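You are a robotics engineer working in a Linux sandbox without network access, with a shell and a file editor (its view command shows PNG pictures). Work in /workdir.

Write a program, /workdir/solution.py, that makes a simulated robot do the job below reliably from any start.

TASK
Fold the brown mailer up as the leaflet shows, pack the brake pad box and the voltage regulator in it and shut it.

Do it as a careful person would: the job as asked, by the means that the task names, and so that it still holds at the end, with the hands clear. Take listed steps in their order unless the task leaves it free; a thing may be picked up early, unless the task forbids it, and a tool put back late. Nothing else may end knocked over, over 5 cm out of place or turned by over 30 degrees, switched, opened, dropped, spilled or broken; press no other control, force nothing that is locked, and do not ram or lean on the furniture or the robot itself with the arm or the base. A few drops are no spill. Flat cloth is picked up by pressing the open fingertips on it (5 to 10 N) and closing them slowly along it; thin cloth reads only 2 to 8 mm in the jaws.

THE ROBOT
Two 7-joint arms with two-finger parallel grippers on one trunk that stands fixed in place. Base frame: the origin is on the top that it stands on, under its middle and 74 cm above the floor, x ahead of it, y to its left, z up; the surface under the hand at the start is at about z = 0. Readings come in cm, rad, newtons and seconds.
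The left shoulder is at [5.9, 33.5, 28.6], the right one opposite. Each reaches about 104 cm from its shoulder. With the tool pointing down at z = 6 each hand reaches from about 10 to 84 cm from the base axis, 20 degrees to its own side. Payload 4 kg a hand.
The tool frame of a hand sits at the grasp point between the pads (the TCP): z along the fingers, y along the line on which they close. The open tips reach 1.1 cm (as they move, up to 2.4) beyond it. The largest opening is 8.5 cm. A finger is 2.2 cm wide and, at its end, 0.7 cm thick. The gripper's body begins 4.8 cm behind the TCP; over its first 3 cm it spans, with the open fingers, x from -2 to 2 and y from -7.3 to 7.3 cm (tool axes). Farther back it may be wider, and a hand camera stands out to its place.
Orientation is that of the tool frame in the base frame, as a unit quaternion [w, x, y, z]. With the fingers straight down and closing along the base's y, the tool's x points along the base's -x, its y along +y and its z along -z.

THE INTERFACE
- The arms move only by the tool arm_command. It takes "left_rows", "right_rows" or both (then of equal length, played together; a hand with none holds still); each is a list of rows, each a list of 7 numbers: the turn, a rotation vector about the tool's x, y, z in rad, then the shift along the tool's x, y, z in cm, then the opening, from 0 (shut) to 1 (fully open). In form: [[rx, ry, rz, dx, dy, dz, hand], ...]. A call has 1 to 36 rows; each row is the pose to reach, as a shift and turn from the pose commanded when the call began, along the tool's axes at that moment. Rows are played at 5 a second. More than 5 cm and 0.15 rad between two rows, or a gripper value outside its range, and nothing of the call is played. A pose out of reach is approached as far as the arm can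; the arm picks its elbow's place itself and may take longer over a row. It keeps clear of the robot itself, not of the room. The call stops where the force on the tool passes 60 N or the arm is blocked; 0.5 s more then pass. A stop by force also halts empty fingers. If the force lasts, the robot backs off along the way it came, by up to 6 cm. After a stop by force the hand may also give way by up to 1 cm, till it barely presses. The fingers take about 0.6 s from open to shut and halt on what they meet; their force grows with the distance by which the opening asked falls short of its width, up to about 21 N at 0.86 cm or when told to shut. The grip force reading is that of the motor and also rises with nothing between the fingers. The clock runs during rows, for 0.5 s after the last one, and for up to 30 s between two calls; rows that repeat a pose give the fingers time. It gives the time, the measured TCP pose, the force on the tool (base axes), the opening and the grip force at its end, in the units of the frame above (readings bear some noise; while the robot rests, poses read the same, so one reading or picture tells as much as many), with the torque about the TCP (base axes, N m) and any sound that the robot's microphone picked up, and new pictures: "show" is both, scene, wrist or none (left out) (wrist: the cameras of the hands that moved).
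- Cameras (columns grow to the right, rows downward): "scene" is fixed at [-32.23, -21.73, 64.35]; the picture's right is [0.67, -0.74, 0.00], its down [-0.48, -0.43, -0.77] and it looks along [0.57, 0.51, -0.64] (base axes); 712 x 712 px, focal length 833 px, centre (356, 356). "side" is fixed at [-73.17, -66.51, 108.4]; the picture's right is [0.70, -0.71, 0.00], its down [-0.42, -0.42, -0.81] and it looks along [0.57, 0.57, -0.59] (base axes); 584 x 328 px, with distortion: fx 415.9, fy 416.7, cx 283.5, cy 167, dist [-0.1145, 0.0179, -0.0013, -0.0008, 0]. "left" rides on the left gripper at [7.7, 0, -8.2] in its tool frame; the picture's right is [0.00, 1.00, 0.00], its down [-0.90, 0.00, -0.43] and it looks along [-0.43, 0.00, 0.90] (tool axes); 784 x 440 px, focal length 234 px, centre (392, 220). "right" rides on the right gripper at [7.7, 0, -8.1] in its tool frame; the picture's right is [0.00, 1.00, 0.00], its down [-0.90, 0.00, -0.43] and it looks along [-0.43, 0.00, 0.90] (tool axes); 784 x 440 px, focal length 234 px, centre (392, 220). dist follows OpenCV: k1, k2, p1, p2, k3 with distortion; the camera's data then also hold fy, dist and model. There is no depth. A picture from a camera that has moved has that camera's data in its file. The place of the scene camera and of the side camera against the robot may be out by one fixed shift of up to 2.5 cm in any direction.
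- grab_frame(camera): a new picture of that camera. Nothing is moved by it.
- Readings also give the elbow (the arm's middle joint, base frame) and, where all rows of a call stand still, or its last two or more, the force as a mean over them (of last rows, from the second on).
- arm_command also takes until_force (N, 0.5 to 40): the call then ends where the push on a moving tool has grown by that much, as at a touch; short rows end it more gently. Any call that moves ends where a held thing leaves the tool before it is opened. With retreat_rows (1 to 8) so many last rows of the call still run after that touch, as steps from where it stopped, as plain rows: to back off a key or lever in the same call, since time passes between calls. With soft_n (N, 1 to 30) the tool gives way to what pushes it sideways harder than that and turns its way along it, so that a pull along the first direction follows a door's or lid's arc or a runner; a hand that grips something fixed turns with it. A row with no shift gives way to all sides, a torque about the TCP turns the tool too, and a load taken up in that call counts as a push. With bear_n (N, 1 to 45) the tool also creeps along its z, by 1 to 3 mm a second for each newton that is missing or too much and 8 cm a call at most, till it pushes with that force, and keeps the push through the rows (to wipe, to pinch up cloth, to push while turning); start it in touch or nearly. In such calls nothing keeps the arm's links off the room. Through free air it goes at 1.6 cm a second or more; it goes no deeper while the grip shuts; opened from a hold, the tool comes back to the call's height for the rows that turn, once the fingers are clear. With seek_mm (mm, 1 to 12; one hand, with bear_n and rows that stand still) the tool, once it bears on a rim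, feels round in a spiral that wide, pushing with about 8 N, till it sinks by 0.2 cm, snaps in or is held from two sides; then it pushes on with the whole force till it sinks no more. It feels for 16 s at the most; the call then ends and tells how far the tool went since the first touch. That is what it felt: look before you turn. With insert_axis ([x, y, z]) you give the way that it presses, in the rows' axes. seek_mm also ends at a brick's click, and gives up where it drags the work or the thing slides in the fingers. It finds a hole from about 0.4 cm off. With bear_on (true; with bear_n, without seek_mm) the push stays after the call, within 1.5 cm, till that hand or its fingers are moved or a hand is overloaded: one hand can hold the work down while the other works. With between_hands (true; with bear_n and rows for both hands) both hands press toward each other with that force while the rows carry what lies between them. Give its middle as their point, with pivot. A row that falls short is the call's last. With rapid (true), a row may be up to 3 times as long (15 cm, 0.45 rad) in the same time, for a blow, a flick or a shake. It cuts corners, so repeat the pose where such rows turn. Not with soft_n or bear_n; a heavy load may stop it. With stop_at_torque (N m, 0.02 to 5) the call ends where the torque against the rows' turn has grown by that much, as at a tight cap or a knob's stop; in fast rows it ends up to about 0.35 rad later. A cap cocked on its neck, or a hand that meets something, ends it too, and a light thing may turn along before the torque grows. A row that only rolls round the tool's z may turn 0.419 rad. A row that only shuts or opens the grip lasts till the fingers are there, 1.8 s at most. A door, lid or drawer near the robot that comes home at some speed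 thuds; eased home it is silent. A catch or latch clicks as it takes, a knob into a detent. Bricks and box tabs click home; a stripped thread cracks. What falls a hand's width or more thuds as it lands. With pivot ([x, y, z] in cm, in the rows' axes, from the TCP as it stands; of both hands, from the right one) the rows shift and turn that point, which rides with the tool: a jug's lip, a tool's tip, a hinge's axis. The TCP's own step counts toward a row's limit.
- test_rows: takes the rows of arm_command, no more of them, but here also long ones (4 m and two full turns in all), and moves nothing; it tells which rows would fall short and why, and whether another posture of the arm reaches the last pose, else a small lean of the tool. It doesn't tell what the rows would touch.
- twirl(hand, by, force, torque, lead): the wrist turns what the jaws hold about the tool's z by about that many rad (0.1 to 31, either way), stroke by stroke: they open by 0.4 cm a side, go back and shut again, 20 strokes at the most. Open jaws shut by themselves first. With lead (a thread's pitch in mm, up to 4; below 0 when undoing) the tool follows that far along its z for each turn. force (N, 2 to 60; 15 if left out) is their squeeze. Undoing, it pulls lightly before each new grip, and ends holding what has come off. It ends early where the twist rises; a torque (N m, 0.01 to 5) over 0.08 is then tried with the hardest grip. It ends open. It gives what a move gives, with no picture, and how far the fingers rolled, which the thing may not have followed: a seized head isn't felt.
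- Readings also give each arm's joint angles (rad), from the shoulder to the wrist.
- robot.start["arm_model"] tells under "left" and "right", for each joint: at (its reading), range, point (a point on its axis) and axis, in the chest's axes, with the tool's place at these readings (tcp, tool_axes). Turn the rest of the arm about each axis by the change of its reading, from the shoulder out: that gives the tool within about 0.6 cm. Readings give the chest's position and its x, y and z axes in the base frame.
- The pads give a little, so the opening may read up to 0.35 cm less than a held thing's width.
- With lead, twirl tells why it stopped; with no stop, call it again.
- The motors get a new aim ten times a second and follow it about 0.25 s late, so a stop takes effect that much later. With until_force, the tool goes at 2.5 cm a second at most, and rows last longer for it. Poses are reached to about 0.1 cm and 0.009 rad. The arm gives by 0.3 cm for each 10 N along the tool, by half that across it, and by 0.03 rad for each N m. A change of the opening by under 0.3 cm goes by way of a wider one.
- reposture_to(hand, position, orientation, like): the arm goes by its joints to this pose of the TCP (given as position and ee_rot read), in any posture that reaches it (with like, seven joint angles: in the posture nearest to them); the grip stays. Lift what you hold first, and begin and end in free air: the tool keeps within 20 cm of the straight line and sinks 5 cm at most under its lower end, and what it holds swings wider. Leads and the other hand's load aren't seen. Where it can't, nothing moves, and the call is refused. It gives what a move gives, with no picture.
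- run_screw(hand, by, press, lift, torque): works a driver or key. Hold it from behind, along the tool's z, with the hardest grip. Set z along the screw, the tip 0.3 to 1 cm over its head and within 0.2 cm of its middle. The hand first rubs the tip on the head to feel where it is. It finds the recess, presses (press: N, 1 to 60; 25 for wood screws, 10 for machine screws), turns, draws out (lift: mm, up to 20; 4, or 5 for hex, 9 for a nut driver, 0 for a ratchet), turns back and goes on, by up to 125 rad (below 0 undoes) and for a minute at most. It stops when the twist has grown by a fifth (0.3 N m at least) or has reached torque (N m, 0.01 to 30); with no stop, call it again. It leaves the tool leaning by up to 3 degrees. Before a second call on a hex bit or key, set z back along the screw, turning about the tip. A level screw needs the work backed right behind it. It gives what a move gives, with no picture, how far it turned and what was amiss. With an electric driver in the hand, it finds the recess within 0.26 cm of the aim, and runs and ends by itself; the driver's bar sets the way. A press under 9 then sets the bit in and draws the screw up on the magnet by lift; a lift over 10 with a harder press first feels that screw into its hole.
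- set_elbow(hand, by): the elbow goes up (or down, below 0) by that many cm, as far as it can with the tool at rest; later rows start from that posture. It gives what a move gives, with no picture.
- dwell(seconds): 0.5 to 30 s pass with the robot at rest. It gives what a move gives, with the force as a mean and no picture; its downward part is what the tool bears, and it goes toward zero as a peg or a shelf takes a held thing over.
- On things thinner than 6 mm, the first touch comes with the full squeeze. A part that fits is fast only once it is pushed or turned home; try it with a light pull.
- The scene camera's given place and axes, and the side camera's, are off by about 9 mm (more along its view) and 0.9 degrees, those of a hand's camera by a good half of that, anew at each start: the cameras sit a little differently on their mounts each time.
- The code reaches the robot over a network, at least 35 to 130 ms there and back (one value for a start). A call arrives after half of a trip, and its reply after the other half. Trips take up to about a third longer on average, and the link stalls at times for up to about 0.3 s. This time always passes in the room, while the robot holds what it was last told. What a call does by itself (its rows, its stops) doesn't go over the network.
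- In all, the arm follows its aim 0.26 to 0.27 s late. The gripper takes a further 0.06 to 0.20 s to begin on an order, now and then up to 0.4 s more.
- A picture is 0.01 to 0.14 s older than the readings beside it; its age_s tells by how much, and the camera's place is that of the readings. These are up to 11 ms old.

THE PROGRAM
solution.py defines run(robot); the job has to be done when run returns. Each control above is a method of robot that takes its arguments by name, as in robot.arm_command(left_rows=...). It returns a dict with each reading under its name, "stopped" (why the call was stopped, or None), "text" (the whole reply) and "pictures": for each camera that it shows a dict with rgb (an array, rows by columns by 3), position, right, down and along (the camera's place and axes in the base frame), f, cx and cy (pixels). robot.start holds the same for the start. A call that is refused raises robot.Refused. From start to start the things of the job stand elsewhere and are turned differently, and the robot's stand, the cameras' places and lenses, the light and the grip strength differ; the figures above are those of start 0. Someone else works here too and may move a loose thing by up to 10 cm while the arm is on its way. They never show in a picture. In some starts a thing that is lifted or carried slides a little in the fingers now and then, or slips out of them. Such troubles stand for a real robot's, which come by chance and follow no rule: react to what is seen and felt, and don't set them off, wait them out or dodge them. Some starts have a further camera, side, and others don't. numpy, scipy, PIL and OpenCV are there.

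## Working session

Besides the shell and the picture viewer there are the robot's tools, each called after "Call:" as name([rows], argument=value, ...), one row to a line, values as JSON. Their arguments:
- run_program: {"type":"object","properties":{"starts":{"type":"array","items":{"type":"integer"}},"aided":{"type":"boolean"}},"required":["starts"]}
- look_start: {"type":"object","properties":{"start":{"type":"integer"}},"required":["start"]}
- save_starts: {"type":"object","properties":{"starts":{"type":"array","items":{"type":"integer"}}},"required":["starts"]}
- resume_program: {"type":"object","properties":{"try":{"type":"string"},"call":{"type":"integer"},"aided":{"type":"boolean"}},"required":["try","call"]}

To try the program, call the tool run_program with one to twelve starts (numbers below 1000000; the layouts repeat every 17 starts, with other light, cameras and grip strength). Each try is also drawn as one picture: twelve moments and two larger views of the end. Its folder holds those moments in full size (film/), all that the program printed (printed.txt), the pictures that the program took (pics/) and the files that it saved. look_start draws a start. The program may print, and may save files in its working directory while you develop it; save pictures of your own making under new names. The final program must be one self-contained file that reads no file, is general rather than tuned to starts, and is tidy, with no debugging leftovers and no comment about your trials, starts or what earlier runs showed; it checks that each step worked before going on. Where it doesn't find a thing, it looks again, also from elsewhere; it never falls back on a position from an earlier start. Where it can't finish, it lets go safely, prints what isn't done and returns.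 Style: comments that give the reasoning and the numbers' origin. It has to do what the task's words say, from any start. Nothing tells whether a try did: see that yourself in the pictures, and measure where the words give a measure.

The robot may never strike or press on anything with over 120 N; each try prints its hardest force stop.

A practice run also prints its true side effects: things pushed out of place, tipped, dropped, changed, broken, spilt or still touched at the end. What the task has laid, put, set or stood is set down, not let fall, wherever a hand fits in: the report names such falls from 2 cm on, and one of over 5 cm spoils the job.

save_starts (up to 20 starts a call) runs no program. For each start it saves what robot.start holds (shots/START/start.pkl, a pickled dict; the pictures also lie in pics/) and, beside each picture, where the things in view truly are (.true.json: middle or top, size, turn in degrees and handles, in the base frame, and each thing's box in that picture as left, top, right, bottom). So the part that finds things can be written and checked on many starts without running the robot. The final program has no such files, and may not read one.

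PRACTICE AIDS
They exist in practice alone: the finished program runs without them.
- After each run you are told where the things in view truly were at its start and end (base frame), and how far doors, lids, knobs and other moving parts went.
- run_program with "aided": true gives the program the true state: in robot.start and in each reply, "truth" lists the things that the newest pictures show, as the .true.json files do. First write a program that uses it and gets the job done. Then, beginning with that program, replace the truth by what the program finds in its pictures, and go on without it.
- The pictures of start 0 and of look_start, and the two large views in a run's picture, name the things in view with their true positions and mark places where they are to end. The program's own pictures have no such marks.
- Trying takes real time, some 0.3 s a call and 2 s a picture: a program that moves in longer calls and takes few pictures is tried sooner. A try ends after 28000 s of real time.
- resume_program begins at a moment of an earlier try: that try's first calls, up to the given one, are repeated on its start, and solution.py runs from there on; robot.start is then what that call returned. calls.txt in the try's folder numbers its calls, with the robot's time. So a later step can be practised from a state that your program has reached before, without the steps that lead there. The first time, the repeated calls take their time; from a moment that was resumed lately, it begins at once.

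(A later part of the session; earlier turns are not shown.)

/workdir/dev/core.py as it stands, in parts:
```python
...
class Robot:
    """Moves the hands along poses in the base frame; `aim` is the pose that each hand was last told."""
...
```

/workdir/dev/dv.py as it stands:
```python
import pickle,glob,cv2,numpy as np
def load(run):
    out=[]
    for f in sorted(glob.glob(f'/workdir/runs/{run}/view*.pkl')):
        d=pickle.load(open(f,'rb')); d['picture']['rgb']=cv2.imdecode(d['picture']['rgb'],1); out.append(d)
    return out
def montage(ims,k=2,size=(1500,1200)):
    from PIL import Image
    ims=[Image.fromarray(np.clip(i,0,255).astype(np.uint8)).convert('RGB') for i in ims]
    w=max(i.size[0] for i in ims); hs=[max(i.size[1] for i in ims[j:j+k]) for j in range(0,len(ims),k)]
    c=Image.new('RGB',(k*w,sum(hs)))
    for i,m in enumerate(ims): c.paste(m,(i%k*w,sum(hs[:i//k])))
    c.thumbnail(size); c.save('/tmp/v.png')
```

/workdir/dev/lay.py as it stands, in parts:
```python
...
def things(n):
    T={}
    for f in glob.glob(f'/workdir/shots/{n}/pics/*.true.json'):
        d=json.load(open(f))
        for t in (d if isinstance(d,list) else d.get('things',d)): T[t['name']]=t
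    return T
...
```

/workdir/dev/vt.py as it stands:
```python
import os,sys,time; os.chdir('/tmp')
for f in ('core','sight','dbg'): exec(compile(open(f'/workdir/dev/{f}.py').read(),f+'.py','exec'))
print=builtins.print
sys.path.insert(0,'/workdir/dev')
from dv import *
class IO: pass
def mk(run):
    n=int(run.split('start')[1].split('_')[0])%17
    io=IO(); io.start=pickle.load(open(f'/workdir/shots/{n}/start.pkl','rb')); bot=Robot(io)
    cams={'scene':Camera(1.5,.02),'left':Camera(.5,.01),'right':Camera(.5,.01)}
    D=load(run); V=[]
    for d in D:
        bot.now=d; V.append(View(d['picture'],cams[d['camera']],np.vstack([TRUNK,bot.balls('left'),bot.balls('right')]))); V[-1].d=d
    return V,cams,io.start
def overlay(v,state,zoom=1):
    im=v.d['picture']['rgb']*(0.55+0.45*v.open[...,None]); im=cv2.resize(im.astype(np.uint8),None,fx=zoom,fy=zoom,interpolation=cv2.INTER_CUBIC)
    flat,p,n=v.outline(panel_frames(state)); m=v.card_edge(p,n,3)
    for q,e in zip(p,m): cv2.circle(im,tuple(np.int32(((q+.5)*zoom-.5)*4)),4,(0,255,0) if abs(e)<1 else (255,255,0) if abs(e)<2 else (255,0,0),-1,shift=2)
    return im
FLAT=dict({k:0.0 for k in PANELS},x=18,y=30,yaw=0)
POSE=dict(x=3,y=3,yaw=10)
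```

```bash
cd /workdir/dev && cat steps.py
```

```text
CARD = 0.3
HALF_X, HALF_Y = 5.15, 8.82
WALL = 6.3
LID = 9.96
TUCK = 5.65
MID = CARD / 2


def press(bot, hand, pose, force=20):
    bot.travel(hand, [pose.moved(3 * EZ), pose])
    bear(bot, hand, pose, force)


def bear(bot, hand, pose, force):
    bot.move(hand, pose.moved(0.4 * EZ), 1.5)
    bot.move(hand, [pose.moved(0.3 * EZ)] * 8, bear_n=force, bear_on=True, insert_axis=(pose.R.T @ -EZ).tolist())
    bot.aim[hand] = bot.pose(hand).moved(gap=pose.gap)


class Crease:
    """Poses of a gripper that straddles a flap; the crease runs through `hinge`, the flat flap lies toward `out`."""

    def __init__(self, hinge, out, camera, sense=1):
        self.hinge, self.out, self.sense = np.asarray(hinge, float), out, sense
        self.axis = np.cross(out, EZ)
        self.R = down(camera)

    def way(self, angle):
        return cos(angle) * self.out + sin(angle) * EZ

    def tool(self, slope):
        return turn(self.axis, slope - 90) @ self.R

    def push(self, angle, r, gap=5.0, slope=84, depth=0.0, roll=0, yaw=0):
        """The outer pad, or the side of the shut fingers, on the flap's edge, the tip `depth` beyond it."""
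        point = self.hinge + r * self.way(angle) + MID * self.way(angle - 90) - depth * self.way(max(angle, slope))
        Q = turn(self.axis, slope - 90) @ turn(EZ, self.sense * yaw) @ turn(self.out, self.sense * roll)
        aside = -self.sense * (1.1 if gap else 0.7) * self.axis
        return tip_at(point + aside, Q @ self.R, gap, Q @ ((gap / 2 or -1.1) * self.out + aside))

    def poke(self, angle, r, slope, half=1.1):
        """Shut tips on the flap's outer face, touching it with the corner that is nearer to it."""
        point = self.hinge + r * self.way(angle) + MID * self.way(angle - 90)
        corner = half * abs(cos(angle - slope))
        return tip_at(point + corner * self.way(angle - 90), self.tool(slope), 0)

    def pinch(self, slope, r, gap=0.0, hinge=None):
        hinge = self.hinge if hinge is None else hinge
        return tip_at(hinge + r * self.way(slope), self.tool(slope), 0).moved(gap=gap)


def raise_flap(bot, box, hand, c, length, later=(), gap=5.0, slope=84, preload=0.65, ramp=64):
    at = lambda h, r, slope=slope, depth=0, roll=0, yaw=8: box(c.push(np.degrees(h / length), r, gap, slope, depth, roll, yaw))
    start = at(0, length + 0.9)
    bot.travel(hand, [start.moved(2.5 * EZ), start] + list(later))
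    bot.move(hand, start.moved(0.6 * EZ), 1)
    bot.move(hand, start.moved(-0.5 * EZ), 0.1, until_force=3)
    z = (bot.aim[hand].p - start.p)[2]
    c.hinge = c.hinge + z * EZ
    bot.move(hand, [at(0, length + 0.8), at(0, length - 1.2)], 0.15, until_force=4)
    off = box.R.T @ (bot.aim[hand].p - at(0, length).p) @ c.out
    print('edge', round(off, 2), 'z', round(z, 2))
    c.hinge = c.hinge + off * c.out
    r = length - preload
    bot.move(hand, [at(0, r)] * 5, 0.2); tr(bot.now, bot.now[hand + '_ft_force'])
    bot.move(hand, [at(0.3, r), at(1.1, r), at(1.1, r, roll=20)], 0.25, 0.07); tr(bot.now, bot.now[hand + '_ft_force'])
    bot.move(hand, [at(1.5, r, (slope + ramp) / 2, 0, 20, 0), at(1.7, r, ramp, 0, 20, 0), at(2.2, length - 0.2, ramp, 0.7, 20, 0)], 0.25, 0.07); tr(bot.now, bot.now[hand + '_ft_force'])
    c.hinge = c.hinge - z * EZ


def take_flap(bot, box, hand, c, length, r):
    edge = length - 0.65
    bot.move(hand, box([c.push(35, edge, slope=78), c.push(45, edge, slope=70), c.push(56, edge - 0.2, slope=64),
                        c.push(72, edge - 0.5, slope=64), c.push(80, r, slope=64)]), 0.6)
    bot.move(hand, box([c.push(80, r, 3, 64), c.push(74, r, 1, 68)] + [c.pinch(70, r)] * 4), 0.35)
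    tr(bot.now, f"taken {bot.now[hand + '_gripper_width']}")


def shut(bot, hand, pose):
    """Shut the fingers on card at `pose`."""
    bot.move(hand, [pose.moved(gap=bot.aim[hand].gap), pose.moved(gap=0.8)] + [pose.moved(gap=0)] * 3, 0.8)


def grip(bot, hand, pose, later=(), gap=4.5):
    g = pose.moved(gap=gap)
    bot.travel(hand, [g.moved(-5 * g.R[:, 2]), g] + list(later))
    shut(bot, hand, pose)


def let_go(bot, hand, gap=4.0):
    a = bot.aim[hand].moved(gap=gap)
    bot.move(hand, [a, a, a, a.moved(-5 * a.R[:, 2])], 1.5)
    bot.park(hand)


def slide(bot, box, hand, to):
    bot.move(hand, to(box.local(bot.aim[hand])), 1.0, 0.06)


def plate(c, back, lid, slope, r=2.75, pull=0.0):
    return c.pinch(slope, r, hinge=c.hinge - (WALL + LID) * EX + WALL * c.way(back) + (LID + pull) * c.way(lid))


def back_wall(bot, box):
    c = Crease([HALF_X + WALL + LID, 0, MID], EX, -EY)
    hold = lambda x, lean=33: tip_at([x, 0, CARD + 1.1 * sin(lean)], turn(EY, -lean) @ down(-EX), OPEN)
    near, far = Place(11, 15, 0), Place(27, 17, 0)
    press(bot, 'right', box(hold(14.5)), 25)
    raise_flap(bot, box, 'left', c, TUCK, [near(plate(c, 0, 0, 70)), near(plate(c, 70, 70, 72)), far(plate(c, 110, 110, 95)), far(plate(c, 172, 110, 104))])
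    take_flap(bot, box, 'left', c, TUCK, 2.75)
    bot.lift('right', 2)
    bot.move('right', near(hold(-1, 20)).moved(2 * EZ))
    slide(bot, box, 'left', near); tr(bot.now, 'near')
    bear(bot, 'right', near(hold(-1, 20)), 25)
    pressed = bot.pose('right')
    bot.move('left', near([plate(c, a, a, max(66, a), pull=np.interp(a, (30, 60), (0.5, 0.1))) for a in (0, 0, 0, 3, 6, *range(10, 75, 5))]), 1); tr(bot.now, 70)
    bot.lift('right', 0.9); tr(bot.now, bot.pose('right').p - pressed.p)
    bot.move('right', pressed.moved(0.25 * EZ, OPEN))
    bot.move_both({'left': [far(near.local(bot.aim['left']))], 'right': [far(hold(-1)).moved(0.25 * EZ)]}, 1.0); tr(bot.now, 'far')
    bear(bot, 'right', far(hold(-1)), 20); tr(bot.now, 'far')
    bot.move('left', far([plate(c, a, a, s) for a, s in ((80, 75), (90, 80), (100, 88), (112, 95))]), 1); tr(bot.now, 112)
    bot.lift('right', 2)
    a = bot.aim['right']
    wall = Crease([HALF_X, -2, MID], EX, EX)
    presser = lambda angle, r=5.0: far(wall.poke(angle, r, 66))
    bot.move('right', [a.moved(vec(0, -20, 0), OPEN), Pose(a.p + vec(4, -24, 8), down(-EX), 0)]); tr(bot.now, 'free')
    bot.travel('right', [presser(128).moved(vec(1, -22, 5)), presser(128), presser(175)])
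    bot.move('left', far([plate(c, 122, 122, 99), plate(c, 132, 132, 104)]), 1); tr(bot.now, 'over')
    bot.move('right', [presser(128).moved(vec(1, 0, 3)), presser(122)], 2); snap(bot)
    path = [(132, 131, 131), (140, 137, 130), (148, 142, 127), (156, 147, 123), (164, 152, 119), (172, 156, 115), (180, 160, 112)]
    for p, b, l in path:
        bot.move_both({'left': [far(plate(c, b, l, 104))], 'right': [presser(p)]}, 0.5); tr(bot.now, (b, l, bot.now['left_ft_force'], bot.now['right_ft_force']))
    bot.move_both({'left': far([plate(c, b, l, 104) for b, l in ((150, 117), (140, 120), (132, 116))]), 'right': [presser(p) for p in (158, 140, 120)]}); tr(bot.now)
    bot.move('right', [presser(128).moved(vec(1, 0, 3)), presser(128).moved(vec(1, -22, 5))], 2); tr(bot.now)
    for b, l, s in ((120, 103, 96), (100, 83, 78), (83, 66, 62)):
        bot.move('left', far(plate(c, b, l, s)), 1); tr(bot.now, (b, l, s))
    let_go(bot, 'left', 6); tr(bot.now)


def front_wall(bot, box):
    c = Crease([-HALF_X, -2.2, MID], -EX, -EX)
    press(bot, 'left', box(tip_at([2.3, 7.5, CARD], down(-EX), OPEN)), 40); tr(bot.now)
    sweep = lambda: box([c.push(a, WALL - 0.1, 0, np.interp(a, (60, 150), (86, 64)), np.interp(a, (25, 60), (0.3, 1.0))) for a in range(30, 181, 10)])
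    raise_flap(bot, box, 'right', c, WALL, sweep(), 0, 89, 0.75); snap(bot)
    path = sweep()
    bot.move('right', path[:9], 0.7); tr(bot.now, bot.now['right_ft_force'])
    slow(bot, 'right', path[9:]); snap(bot)
    bot.move('right', path[:3:-1], 1.5); tr(bot.now)
    bot.park('right')
    bot.lift('left', 2); bot.park('left'); tr(bot.now); snap(bot)


def ear_path(side, end, slope, rest):
    out, inward = side * EY, -end * EX
    R = turn(side * EX, slope - 90) @ down(-out)
    hinge = vec(end * (HALF_X + MID), side * 8.48, 1.8)
    thick = 1.1 * sin(slope)
    if slope < 45:
        tip = lambda a, y, roll=0: tip_at(hinge + a * inward + y * out, turn(R[:, 2], side * end * roll) @ R, 0)
        first = tip(4.67 * sin(rest) - 2.1, 2.6, 45)
        sweep = [first.moved(-4 * R[:, 2]), first, tip(-1.2, 3.5, 20), tip(0.6, 3.6), tip(2, 3), tip(3, 2)]
    else:
        way = lambda a: cos(a) * out + sin(a) * inward
        tip = lambda a: tip_at(hinge + 3.9 * way(a) + thick * way(a - 90), turn(EZ, side * end * (max(a, -25) - 90)) @ R, 0)
        sweep = [tip(rest - 20).moved(6 * EZ), tip(rest - 20)] + [tip(a) for a in range(-20, 81, 20)]
    jaws = lambda a, b, y: tip_at(hinge + (a + b) / 2 * inward + (y + thick) * out + thick * EZ * np.clip(-y, 0, 1), R, a - b)
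    squeeze = [jaws(3.0, 3.0, 0.4), jaws(2.6, -1.5, 0.4), jaws(2.6, -1.5, -0.8), jaws(2.4, -0.5, -2), jaws(2.0, -0.3, -3.3), jaws(1.0, -0.2, -3.5), jaws(0.4, 0.4, -3.5)]
    leave = [jaws(1.1, -0.3, -3.5)] * 4 + [jaws(4.5, 0.1, -3.0), jaws(4.5, 0.1, -0.5), jaws(4.5, 0, 2)]
    leave.append(leave[-1].moved(-6 * R[:, 2]))
    return sweep, squeeze, leave


def ears(bot, box, hand, side, slopes):
    for end, slope, rest in zip((-1, 1), slopes, (-40, -22)):
        sweep, squeeze, leave = map(box, ear_path(side, end, slope, rest))
        bot.travel(hand, sweep + squeeze + leave)
        bot.move(hand, sweep[:2], 0.8); tr(bot.now)
        bot.move(hand, sweep[2:], 0.8); tr(bot.now)
        bot.move(hand, squeeze + squeeze[-1:] * 3, 0.35); tr(bot.now, bot.now[hand + '_gripper_width'])
        bot.move(hand, leave, 0.4); tr(bot.now)
    bot.park(hand)


def side_wall(bot, box, hand, side):
    out = side * EY
    c = Crease([2.5, side * HALF_Y, MID], out, -out, side)
    length = 12.98
    lean = turn(EY, 4 if hand == 'left' else 0)

    def rising():
        path = []
        for angle, slope, depth, spin in ((15, 50, 1.4, 0), (35, 50, 1.6, 0), (50, 50, 1.6, 0), (60, 50, 1.6, 0), (70, 50, 1.8, 30), (80, 50, 1.8, 60), (90, 50, 1.8, 90)):
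            a = c.push(angle, length - 0.1, 0, slope, depth)
            path.append(Pose(a.p - spin / 90 * 1.5 * EX, turn(a.R[:, 2], side * spin) @ a.R, 0))
        return box(path)

    def jaws(ya, za, yb, zb, shut=False):
        a, b = vec(1, side * ya, za), vec(1, side * yb, zb)
        R = lean @ turn(side * EX, -np.degrees(np.arctan2(za - zb, yb - ya))) @ down(-EX)
        return box(tip_at(a, R, 0) if shut else tip_at((a + b) / 2, R, np.linalg.norm(a - b)))

    roll = [jaws(7.7, 10.3, 11.9, 6.8, True), jaws(6.1, 9.4, 10.3, 5.9, True), jaws(6.1, 9.4, 10.3, 5.9), jaws(5.1, 8, 9.3, 5), jaws(4.8, 6.8, 9.1, 4.8),
            jaws(5, 4.9, 9.05, 3.8), jaws(5.4, 3, 9.1, 2.3), jaws(6, 1.7, 9.1, 1.3), jaws(6.8, 1.3, 9.1, 1.2)]
    raise_flap(bot, box, hand, c, length, rising() + roll, 0, 90, 0.35 if side > 0 else 0.45, 50)
    bot.move(hand, rising() + roll[:2], 0.8, 0.1); tr(bot.now)
    bot.move(hand, roll[2:3] * 3 + roll[3:], 0.4); tr(bot.now)
    for _ in range(3):
        if bot.move(hand, [jaws(8.3, 1.2, 9, 1.2, True)] * 5, 0.3):
            break
    tr(bot.now, bot.now[hand + '_gripper_width'])
    a = bot.aim[hand].moved(gap=1.8)
    bot.move(hand, [a, a, a, a.moved(7 * EZ)], 1); tr(bot.now)
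    top = jaws(8.3, 6.7, 9, 6.7, True)
    bot.move(hand, [top.moved(1.5 * EZ)] * 2 + [top.moved(0.2 * EZ)], 0.5)
    bot.move(hand, [top] * 8, bear_n=28); tr(bot.now, bot.now[hand + '_ft_force'])
    bot.aim[hand] = bot.pose(hand).moved(gap=0)
    bot.park(hand); tr(bot.now)


def item_pose(x, y, yaw, z=0.35, gap=OPEN):
    return Pose([x, y, z + tip_length(4.5)], down([cos(yaw), sin(yaw), 0]), gap)


def carry(bot, hand, a, b):
    bot.travel(hand, [a.moved(4 * EZ), a, b])
    bot.move(hand, [a] + [a.moved(gap=0)] * 3, 1.5)
    b = b.moved(gap=0)
    bot.move(hand, [a.moved(8 * EZ, 0), b.moved(8 * EZ), b.moved(EZ), b.moved(.05 * EZ)], 2.5)
    let_go(bot, hand, 7)


def pack(bot, box, hand, a, width, side):
    R = turn(side * EX, 22) @ down(-EX)
    edge = vec(0.45, side * 1.5, CARD + 0.05)
    b = box(Pose(edge + side * width / 2 * R[:, 1] - a.p[2] * R[:, 2], R, 0))
    high = b.moved(8.5 * EZ)
    bot.travel(hand, [a.moved(4 * EZ), a, a.moved(10 * EZ), high, b])
    bot.move(hand, [a] + [a.moved(gap=0)] * 3, 1.5)
    bot.move(hand, [a.moved(10 * EZ, 0), high], 2.5)
    bot.move(hand, [high] * 12); tr(bot.now, bot.now[hand + '_ft_force']); snap(bot, hand)
    bot.move(hand, [b], 0.7); tr(bot.now, bot.now[hand + '_ft_force'])
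    loose = b.moved(side * 0.4 * b.R[:, 1], width + 1.2)
    bot.move(hand, [b.moved(gap=width - 0.5), loose, loose, loose], 1)
    bot.move(hand, loose.moved(-9 * b.R[:, 2]), 1); tr(bot.now)
    bot.park(hand)


def lid_point(lid, u, back=88):
    way = lambda a: vec(cos(a), 0, sin(a))
    return vec(HALF_X, 0, MID) + WALL * way(back) + u * way(lid)


def tuck_grip(side, lid, tuck, back=88, gap=0):
    way = vec(cos(lid + tuck), 0, sin(lid + tuck))
    R = np.column_stack([way, np.cross(-side * EY, way), -side * EY])
    return tip_at(lid_point(lid, LID, back) + 4.0 * way + side * 4.4 * EY, R, 0).moved(gap=gap)


def wing_path(side, lid):
    out, up = side * EY, vec(cos(lid), 0, sin(lid))
    inward = vec(-sin(lid), 0, cos(lid))
    R = np.column_stack([up, np.cross(-out, up), -out])
    hinge = lid_point(lid, 5.8) + 7.7 * out
    jaws = lambda a, b, y: tip_at(hinge + (a + b) / 2 * inward + y * out, R, a - b)
    tip = lambda a, y: jaws(a, a, y)
    sweep = [tip(-1.8, 8), tip(-1.8, 4.2), tip(0.6, 4.1), tip(2, 3.5), tip(3, 2.2)]
    squeeze = [jaws(3.0, 3.0, 0.4), jaws(2.6, -1.5, 0.4), jaws(2.6, -1.5, -0.8), jaws(2.4, -0.5, -2), jaws(2.0, -0.3, -3.3), jaws(1.0, -0.2, -3.5), jaws(0.3, 0.3, -3.5)]
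    leave = [jaws(1.1, -0.3, -3.5)] * 4 + [jaws(4.5, -0.4, -3.0), jaws(5.6, -0.4, -0.5), jaws(5.6, -0.4, 3)]
    return sweep, squeeze, leave


def wings(bot, box, lid0=65):
    lid = 80
    first = box(tuck_grip(-1, lid0, 0, 83, 5.5))
    paths = {h: [box(p) for p in wing_path(s, lid)] for h, s in (('left', 1), ('right', -1))}
    hold = {h: box(tuck_grip(s, lid, 0)) for h, s in (('left', 1), ('right', -1))}
    bot.travel('right', [first.moved(-6 * first.R[:, 2]), first, hold['right']] + sum(paths['right'], []))
    shut(bot, 'right', first); tr(bot.now, bot.now['right_gripper_width'])
    bot.move('right', hold['right'], 1); tr(bot.now)
    bot.travel('left', sum(paths['left'], []) + [hold['left'], box(tuck_grip(1, 100, 45)), box(tuck_grip(1, 120, 92))])
    for hand in HANDS:
        sweep, squeeze, leave = paths[hand]
        bot.move(hand, sweep, 0.8); tr(bot.now); snap(bot)
        bot.move(hand, squeeze + squeeze[-1:] * 3, 0.35); tr(bot.now, bot.now[hand + '_gripper_width'])
        bot.move(hand, leave, 0.4); tr(bot.now)
        if hand == 'left':
            g = hold['left'].moved(gap=3)
            bot.move('left', [g.moved(-6.5 * g.R[:, 2]), g], 1.5)
            shut(bot, 'left', g); tr(bot.now, bot.now['left_gripper_width'])
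            g = hold['right'].moved(gap=3)
            bot.move('right', [g, g, g, g.moved(-11 * g.R[:, 2])], 1.5)
    bot.park('right')


def close_lid(bot, box):
    def fork(lid, a, angle, gap, clear=0.0):
        """The rear fingertip on the lid, `a` from the tuck's crease; the front one `angle` below the lid's plane."""
        way = lambda a: vec(cos(a), 0, sin(a))
        rear = lid_point(lid, LID - a, 91) + (MID + clear) * way(lid - 90)
        return box(tip_at(rear + gap / 2 * way(lid + angle), turn(EY, 180 - lid - angle) @ down(-EY), gap))

    bot.move('left', box([tuck_grip(1, l, t, 90) for l, t in zip(np.linspace(80, 122, 12), np.linspace(0, 90, 12))]), 1); tr(bot.now)
    wide = fork(122, 5.5, 37, 8.5, 0.9)
    bent = fork(124, 5.8, 43, 5.7)
    way_in = [fork(l, 5.8, 43, 5.7) for l in (130, 140, 147, 151, 155)]
    over = [fork(159, 5.8, 36, 5.7), fork(163, 5.8, 25, 6.1), fork(167, 5.8, 14, 7), fork(172, 5.8, 5, 7.8), fork(179, 5.8, -4, 7.8)]
    home = [over[-1].moved(2.5 * EZ), fork(180, 1.8, 0, 0, 3), fork(180, 1.8, 0, 0, 3), fork(180, 1.8, 0, 0, 0.3)]
    bot.travel('right', [wide.moved(-5 * wide.R[:, 2]), wide] + way_in + over + home)
    bot.move('right', wide, 0.7)
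    bot.move('right', [fork(122, 5.5, 38, 7.1)] * 3, 1); tr(bot.now)
    g = bot.aim['left']
    g = g.moved(0.3 * box.R @ vec(cos(122), 0, sin(122)), 0.8)
    bot.move('left', [g] * 4, 1); tr(bot.now)
    bot.move('left', g.moved(-8 * g.R[:, 2]), 1); tr(bot.now)
    R = turn(EZ, -12) @ turn(EX, -50) @ down(-EX)
    prop = lambda x, y, z: box(tip_at([HALF_X + MID + 1.1 + x, y, z], R, 0))
    bot.move('left', [prop(1.8, 12, 7), prop(1.8, 0.5, 3)], 1.5)
    bot.move('left', prop(0, 0.5, 3), 0.3); tr(bot.now); snap(bot)
    slow(bot, 'right', [bent] + way_in); snap(bot, 'left')
    slow(bot, 'right', over)
    slow(bot, 'right', home)
    bot.move('right', [home[-1]] * 8, bear_n=10); tr(bot.now)
    bot.lift('right', 4); tr(bot.now)
    bot.park('right'); bot.move('left', [prop(1.8, 0.5, 3), prop(1.8, 12, 7)], 1.5); bot.park('left'); tr(bot.now); bot.now=bot.io.dwell(seconds=20); look(bot); tr(bot.now)
```

```bash
cd /workdir/dev && cat dbg.py B L V mock.py
```

```text
# ---------------------------------------------------------------- development hooks (not part of the final file)
import builtins, inspect, pickle, time as _time
_LOG=open('log.txt','w')
def log(*a): builtins.print(*a,file=_LOG,flush=True)
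def print(*a): log('PRINT',*a); builtins.print(*a)
SHORT={'front wall':'F','back wall':'B','lid':'L','tuck flap':'T','left front ear':'lFe','right front ear':'rFe','left back ear':'lBe','right back ear':'rBe','left outer wall':'lO','left wall top':'lT','left inner wall':'lI','right outer wall':'rO','right wall top':'rT','right inner wall':'rI','left lid wing':'lW','right lid wing':'rW'}
PIV={'front wall':(-5.14,0),'back wall':(5.16,0),'left outer wall':(0.02,8.82),'right outer wall':(0.02,-8.82)}
def true_state(r):
    T={t['name']:t for t in r.get('truth',[])}
    ang={v:T['brown mailer '+k]['now'] for k,v in SHORT.items() if 'brown mailer '+k in T}
    m=T.get('brown mailer')
    if not m: return None,ang,T
    c=np.array(m['centre'][:2]); z=np.exp(1j*np.radians(m['yaw']+90))*30
    for k,q in PIV.items():
        if 'brown mailer '+k in T:
            d=np.array(T['brown mailer '+k]['pivot'][:2])-c; z+=complex(*d)*complex(*q).conjugate()
    return np.array([c[0],c[1],np.degrees(np.angle(z))]),ang,T
_last={}
def truth_text(r):
    p,ang,T=true_state(r)
    if p is None: return ''
    s=f"box {p[0]:.1f} {p[1]:.1f} {p[2]:.0f}"+(f" tilt {T['brown mailer']['tilt']}" if T['brown mailer']['tilt'] else '')
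    if s==_last.get('box'): s=''
    else: _last['box']=s
    for k,v in ang.items():
        if abs(v-_last.get(k,0))>=2: s+=f' {k}={v:.0f}'; _last[k]=v
    for k in ('brake pad box','voltage regulator','mailer leaflet'):
        if k in T:
            c=np.array(T[k]['centre'])
            if np.linalg.norm(c-_last.setdefault(k,c))>.45: s+=f" {k[:5]} {c} {T[k]['yaw']}"; _last[k]=c
    return s
def where():
    f=inspect.currentframe(); st=[]
    while f:
        if f.f_code.co_filename==where.__code__.co_filename and f.f_code.co_name not in('where','move','move_both','shift','_play','play','<lambda>','<listcomp>','_ways'): st.append(f'{f.f_code.co_name}:{f.f_lineno}')
        f=f.f_back
    return st
def _play(self,paths,_f=Robot.play,**o):
    k=_f(self,paths,**o); n=self.now; s=f"{n['time']} {where()[0]}"
    for h,p in paths.items():
        got=self.pose(h); e=got.p-p[-1].p; F=self.force(h); r=np.linalg.norm(rotvec(p[-1].R.T@got.R))
        s+=f" {h[0].upper()} {got.p.round(1)}"+(f" err{e.round(2)}" if np.linalg.norm(e)>.2 else '')+(f" rot{r:.2f}" if r>.025 else '')+(f" F{F.round()}" if np.linalg.norm(F)>2.2 else '')+f" w{got.gap:.2f}"
    extra=[l for l in n['text'].split('\n') if not l.startswith(('left_','right_','time','chest','left joints allow','right joints allow','stopped'))]
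    st=(n['stopped'] or '')
    log(' ',re.sub(r'\.(?=[ \]])|(?<=[ \[]) +','',s),'touch' if 'as was asked' in st else 'STOP '+st[8:90] if st else '',' '.join(extra)[:260],'|',truth_text(n))
    return k
Robot.play=_play
def _ways(self,hand,poses,_f=Robot.ways):
    w=_f(self,hand,poses)
    if w[0][0]<.1 and where()[0].startswith('travel'): log('ROOM',hand,where()[1],round(w[0][0],2))
    return w
Robot.ways=_ways
SAVED=[]
def keep(r,camera,tag='',**more):
    p=dict(r['pictures'][camera]); p['rgb']=cv2.imencode('.png',np.asarray(p['rgb'],np.uint8))[1]
    pickle.dump(dict({k:v for k,v in r.items() if k!='pictures'},picture=p,camera=camera,tag=tag,**more),open(f'view{len(SAVED):03d}.pkl','wb')); SAVED.append(1)
def snap(bot,*cams):
    for c in cams or ('scene',):
        r=bot.io.grab_frame(camera=c)
        if 'MOCK' not in globals(): keep(dict(bot.now,**r),c)
#!/bin/bash
cd /workdir/dev; cat core.py sight.py steps.py dbg.py $@ > ../solution.py; python3 -m py_compile ../solution.py
#!/bin/bash
cd /workdir/runs; if [[ $1 =~ ^[0-9]{3}$ ]]; then d=$(ls -d $1*); else d=$(ls -d * | sort -n | tail -${1:-1} | head -1); fi; echo $d; sed -E 's/ +/ /g; s/ \| ?$//' $d/log.txt
#!/usr/bin/env python3
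# V [run-back] spec... : montage of pics (index from the end, e.g. p1 = last picture) or film (f3) into /tmp/v.png
import sys,glob
from PIL import Image
a=sys.argv[1:]; n=1
if a and a[0].isdigit(): n=int(a.pop(0))
d=sorted(glob.glob('/workdir/runs/*'))[-n]
P=sorted(glob.glob(d+'/pics/*.png')); F=sorted(glob.glob(d+'/film/*.png'))
fs=[P[-int(s[1:])] if s[0]=='p' else F[int(s[1:])] if s[0]=='f' else d+'/'+s[1:] for s in a]
print([f.split('runs/')[1] for f in fs])
ims=[Image.open(f).convert('RGB') for f in fs]
w=max(i.size[0] for i in ims); k=1 if len(ims)==1 else 2 if len(ims)<=6 else 3
hs=[max(i.size[1] for i in ims[j:j+k]) for j in range(0,len(ims),k)]
c=Image.new('RGB',(k*w,sum(hs)))
for i,m in enumerate(ims): c.paste(m,(i%k*w,sum(hs[:i//k])))
c.thumbnail((1400,1100)); c.save('/tmp/v.png')
"""Offline dry run of ../solution.py: IK room and clearances."""
import sys,pickle,inspect,os,numpy as np
from scipy.spatial.transform import Rotation as Rot
from scipy.spatial.distance import cdist
os.chdir('/tmp')
G={}; exec(compile(open('/workdir/solution.py').read(),'solution.py','exec'),G)
Pose,Arm,between,tip_length=G['Pose'],G['Arm'],G['between'],G['tip_length']
def hand(g):
    S=[]; t=tip_length(g)
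    def seg(n,a,b,r,k):
        for p in np.linspace(a,b,k): S.append((n,p[0],p[1],-p[2],r))
    for s in (1,-1):
        for x in (-.7,.7):
            seg('finger',(x,s*(g/2+.4),-t+.4),(x,s*(g/2+.8),-t+3.4),.42,5)
            seg('link',(x,s*(g/2+2.3),-t+4),(x,s*(5.4+.13*g),6+.13*g),.85,5)
            seg('link',(1.7*x,s*(g/2+.8),-t+4.8),(1.7*x,s*1.3,7.5),.75,4)
            seg('link',(x,s*(5.4+.13*g),6+.13*g),(x,s*3.2,8),.85,3)
        seg('vision',(5,s*3,15.4),(6.7,s*3.1,15.4),1.5,2); seg('vision',(5,s,15.4),(6.7,s,15.4),1.5,2)
        seg('block',(-4.3,s*.9,8.6),(-4.3,s*.9,11.4),1.15,3)
    seg('camera',(8.6,0,9.4),(8.6,0,9.4),1.9,1); seg('camera',(4,0,11.5),(7,0,10.3),.9,3)
    seg('body',(0,0,11),(0,0,27),3.9,7)
    return [s[0] for s in S],np.array([s[1:] for s in S])
class Mock:
    class Refused(Exception): pass
    def __init__(s,n,foot=38.9):
        s.start=pickle.load(open(f'/workdir/shots/{n}/start.pkl','rb')); s.foot=foot; st=s.start
        s.arm={h:Arm(st['arm_model'][h],st['chest position']) for h in ('left','right')}
        s.q={h:np.array(st[h+'_joint angles']) for h in s.arm}; s.p={}; s.t=0; s.calls=0
        for h in s.arm:
            w,x,y,z=st[h+'_ee_rot']; s.p[h]=Pose(st[h+'_position'],Rot.from_quat([x,y,z,w]).as_matrix(),8.5)
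        F=[('mastfoot',(0,0,z),5.5) for z in (3,6,9)]+[('bracket',(x,0,14),3.5) for x in (-8,-4,0,3.5)]+[('mast',p,2.6) for p in np.linspace((-3,0,16),(-17,0,75),20)]
        F+=[('base',(6,y,z),4.7) for y in (33.3,-33.3) for z in range(2,30,3)]
        s.fn=[f[0] for f in F]; s.F=np.array([[*f[1],f[2]] for f in F]); s.worst={}
    def body(s,h):
        n,S=hand(s.p[h].gap); S[:,:3]=S[:,:3]@s.p[h].R.T+s.p[h].p
        P=s.arm[h].forward(s.q[h][None])[2][0]
        A=np.c_[np.linspace(P[5],P[3],8),np.full(8,4.8)]
        return n+['forearm']*8,np.vstack([S,A])
    def note(s,k,d,lim,txt=''):
        if d<lim and d<s.worst.get(k,(99,))[0]: s.worst[k]=(d,txt)
    def check(s,moved):
        B={h:s.body(h) for h in s.arm}
        (a,A),(b,C)=B['left'],B['right']
        D=cdist(A[:,:3],C[:,:3])-A[:,3:]-C[:,3]; i,j=np.unravel_index(D.argmin(),D.shape); s.note('hands',D[i,j],1.5,a[i]+'/'+b[j])
        for h in moved:
            n,A=B[h]; k=np.array([x!='finger' for x in n]); at=str(s.p[h].p.round())
            z=np.where(k,A[:,2]-A[:,3],9); s.note(h+' table',z.min(),1.3,n[z.argmin()]+at)
            d=np.where((A[:,2]-A[:,3]<27)&(A[:,1]>-14)&(A[:,1]<44),(s.foot-A[:,0])*.883+A[:,2]*.469-A[:,3],9); s.note(h+' leaflet',d.min(),.7,n[d.argmin()]+at)
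            D=cdist(A[:,:3],s.F[:,:3])-A[:,3:]-s.F[:,3]; i,j=np.unravel_index(D.argmin(),D.shape); s.note(h+' robot',D[i,j],2,n[i]+'/'+s.fn[j]+at)
    def reply(s,stopped=None):
        s.calls+=1
        if s.worst:
            st=[f'{f.function}:{f.lineno}' for f in inspect.stack() if f.filename=='solution.py' and f.function not in('move','move_both','shift')]
            print(s.calls,'<'.join(st[:3]),'|','; '.join(f'{k} {v[0]:.2f} {v[1]}' for k,v in s.worst.items())); s.worst={}
        r=dict(s.start,stopped=stopped,time=round(s.t,1),text='')
        for h in s.arm:
            x,y,z,w=Rot.from_matrix(s.p[h].R).as_quat()
            r.update({h+'_position':s.p[h].p.tolist(),h+'_ee_rot':[w,x,y,z],h+'_gripper_width':max(.27,s.p[h].gap),h+'_joint angles':s.q[h].tolist(),h+'_ft_force':[0,0,0]})
        return r
    def arm_command(s,left_rows=None,right_rows=None,until_force=None,bear_n=None,**o):
        rows={h:r for h,r in (('left',left_rows),('right',right_rows)) if r}; a=dict(s.p); n=len(next(iter(rows.values())))
        if until_force: n=(n+1)//2
        for i in range(n):
            for h,R in rows.items():
                r=R[i]; p=s.p[h]=Pose(a[h].p+a[h].R@r[3:6],a[h].R@Rot.from_rotvec(r[:3]).as_matrix(),r[6]*8.5)
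                q,miss=s.arm[h].solve(s.q[h][None],p.p,p.R,4); s.q[h]=q[0]; L=s.arm[h].limits
                s.note(h+' IK',(np.minimum(q[0]-L[:,0],L[:,1]-q[0])*[1,1,1,3,1,1,1]).min()-20*miss[0],.12,str(q[0].round(1))+str(p.p.round()))
            s.check(rows); s.t+=.2
        s.t+=.7
        return s.reply('force changed' if until_force else None)
    def reposture_to(s,hand,position,orientation,like):
        w,x,y,z=orientation; s.p[hand]=Pose(position,Rot.from_quat([x,y,z,w]).as_matrix(),s.p[hand].gap); s.q[hand]=np.array(like); s.check([hand]); s.t+=5
        return s.reply()
    def grab_frame(s,camera): return s.reply()
    def dwell(s,seconds): return s.reply()
G['MOCK']=True
m=Mock(int(sys.argv[1]) if len(sys.argv)>1 else 7)
G['trace']=lambda *a:None
G['dry'](m); print('calls',m.calls,'time',round(m.t))
```

```bash
cd /workdir/dev && python3 - <<'E'
s=open('vt.py').read()
s=s.replace("bot=Robot(io)\n","bot=Robot(io); import lay; io.start['truth']=list(lay.things(n).values())\n")
open('vt.py','w').write(s)
E
time python3 t1.py
```

```text
0 coarse [ 2.5  4.  -2.9] err [-0.01 -0.2  -0.07] 0.87 [[-0.0, -0.2, -0.6, 0.1, 0.2, -0.6], [0.1, 0.2, -0.8, -0.4, -0.6, -0.1]] [0.7 0.6 0.6]
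    brake 0.66(1.8,2) 0.69(0.4,2) 0.64(0.9,2) 0.46(1.0,62) 0.56(0.2,2) 0.33(1.5,12) 0.78(0.3,1)
    volta 0.25(48.8,75) 0.18(47.2,-75) 0.20(15.2,75) 0.16(42.1,-75) 0.23(2.2,5) 0.22(35.6,85) 0.24(2.3,0)
    leaflet 0.8 0.27 0.0 10.8
3 coarse [-2.1  3.5 -1.2] err [0.15 0.05 0.12] 0.93 [[-0.3, 0.1, -0.5, -0.0, 0.6, -0.3], [0.1, -0.1, 0.4, 0.2, 0.1, 0.2]] [0.6 0.6 0.6]
    brake 0.61(0.1,-2) 0.75(0.3,-2) 0.59(0.7,-2) 0.61(1.5,-2) 0.71(1.8,-2) - 0.72(0.1,0)
    volta 0.22(17.7,13) 0.25(1.6,3) 0.22(26.5,-47) 0.17(27.8,13) 0.28(2.3,3) 0.25(1.8,3) 0.35(2.4,1)
    leaflet 0.81 0.42 1.0 9.9
4 coarse [ 2.3  1.3 -1.9] err [-0.15 -0.01  0.09] 0.89 [[0.5, -0.3, -1.1, -0.0, 0.1, 0.3], [0.3, 0.2, -0.1, -0.2, -0.3, 0.1]] [0.5 0.5 0.6]
    brake 0.50(1.9,-5) 0.70(0.5,5) 0.61(1.5,-5) 0.48(1.3,-15) 0.52(1.9,5) - 0.80(0.2,0)
    volta 0.27(53.9,48) 0.22(1.9,-2) 0.36(2.9,-2) 0.15(34.7,-42) 0.27(2.2,-2) 0.30(0.9,-2) 0.27(2.2,0)
    leaflet 0.89 0.26 0.0 10.6
5 coarse [0.5 0.  1.4] err [ 0.12 -0.21  0.16] 0.87 [[-0.3, 0.0, -0.5, 0.3, -0.1, 0.1], [-0.8, 0.2, -0.9, 0.2, -0.7, -0.3]] [0.5 0.5 0.5]
    brake 0.66(0.1,5) 0.75(0.0,-5) 0.52(1.0,5) 0.54(2.3,-5) 0.63(2.1,5) - 0.78(0.4,1)
    volta 0.28(47.4,-78) 0.26(1.9,2) 0.30(1.9,2) 0.18(42.2,-18) 0.28(2.4,2) 0.31(1.5,2) 0.33(2.3,0)
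    leaflet 0.9 0.41 1.0 10.4
6 coarse [ 1.2  0.3 -0.5] err [ 0.06  0.11 -0.38] 0.92 [[0.3, -0.3, -0.7, 0.6, 0.3, 0.5], [0.2, 0.0, -1.0, 0.2, 0.3, 0.3]] [0.6 0.6 0.7]
    brake 0.73(0.3,0) 0.73(0.3,0) 0.58(1.4,0) 0.54(1.1,0) 0.54(1.4,-10) - 0.77(0.2,1)
    volta 0.24(16.7,-27) 0.24(1.7,3) 0.28(2.3,3) 0.17(32.6,-27) 0.28(1.5,3) 0.15(40.8,63) 0.29(2.4,0)
    leaflet 0.93 0.38 -1.0 11.3
9 coarse [3.1 3.2 4.1] err [ 0.08 -0.15  0.18] 0.87 [[-0.3, -0.2, 0.0, -0.2, 0.3, -0.4], [0.2, 0.1, 0.0, 0.4, -0.2, -0.2]] [0.5 0.6 0.7]
    brake 0.45(1.1,-5) 0.72(0.0,5) 0.62(1.1,-5) 0.48(1.5,5) 0.52(1.8,5) - 0.74(0.1,1)
    volta 0.21(60.6,47) 0.21(1.2,-3) 0.28(21.0,-73) 0.22(57.3,47) 0.22(17.4,-73) 0.26(1.8,-3) 0.24(2.4,2)
    leaflet 0.91 0.31 1.0 11.1
10 coarse [0.3 1.7 3. ] err [-0.14  0.08 -0.3 ] 0.91 [[0.4, -0.2, 0.5, 0.4, -0.2, 0.2], [-0.0, 0.9, 0.6, 0.8, -0.7, 0.2]] [0.6 0.6 0.6]
    brake 0.30(2.2,-25) 0.71(0.4,-5) 0.56(1.0,5) 0.63(1.2,5) 0.62(2.0,5) - 0.74(0.3,-1)
    volta 0.21(2.0,1) 0.22(1.9,1) 0.25(2.3,1) 0.18(41.5,11) 0.24(2.5,1) 0.32(2.4,1) 0.28(2.1,2)
    leaflet 0.92 0.1 0.0 11.5
14 coarse [ 0.5  0.3 -4.1] err [ 0.09 -0.03  0.24] 0.92 [[-0.0, 0.4, -0.4, -0.3, 0.6, -0.4], [0.6, 0.2, -0.0, 0.2, 0.0, -0.5]] [0.6 0.6 0.7]
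    brake 0.67(0.2,-4) 0.40(0.2,-4) 0.50(1.9,-74) 0.45(1.5,6) 0.54(1.8,-4) - 0.76(0.0,1)
    volta 0.29(2.5,3) 0.18(54.9,33) 0.28(2.3,3) 0.16(29.2,33) 0.29(1.3,3) 0.30(2.2,3) 0.26(2.2,0)
    leaflet 0.88 0.36 0.0 11.2
real	1m42.819s
user	1m41.394s
sys	0m0.766s
```

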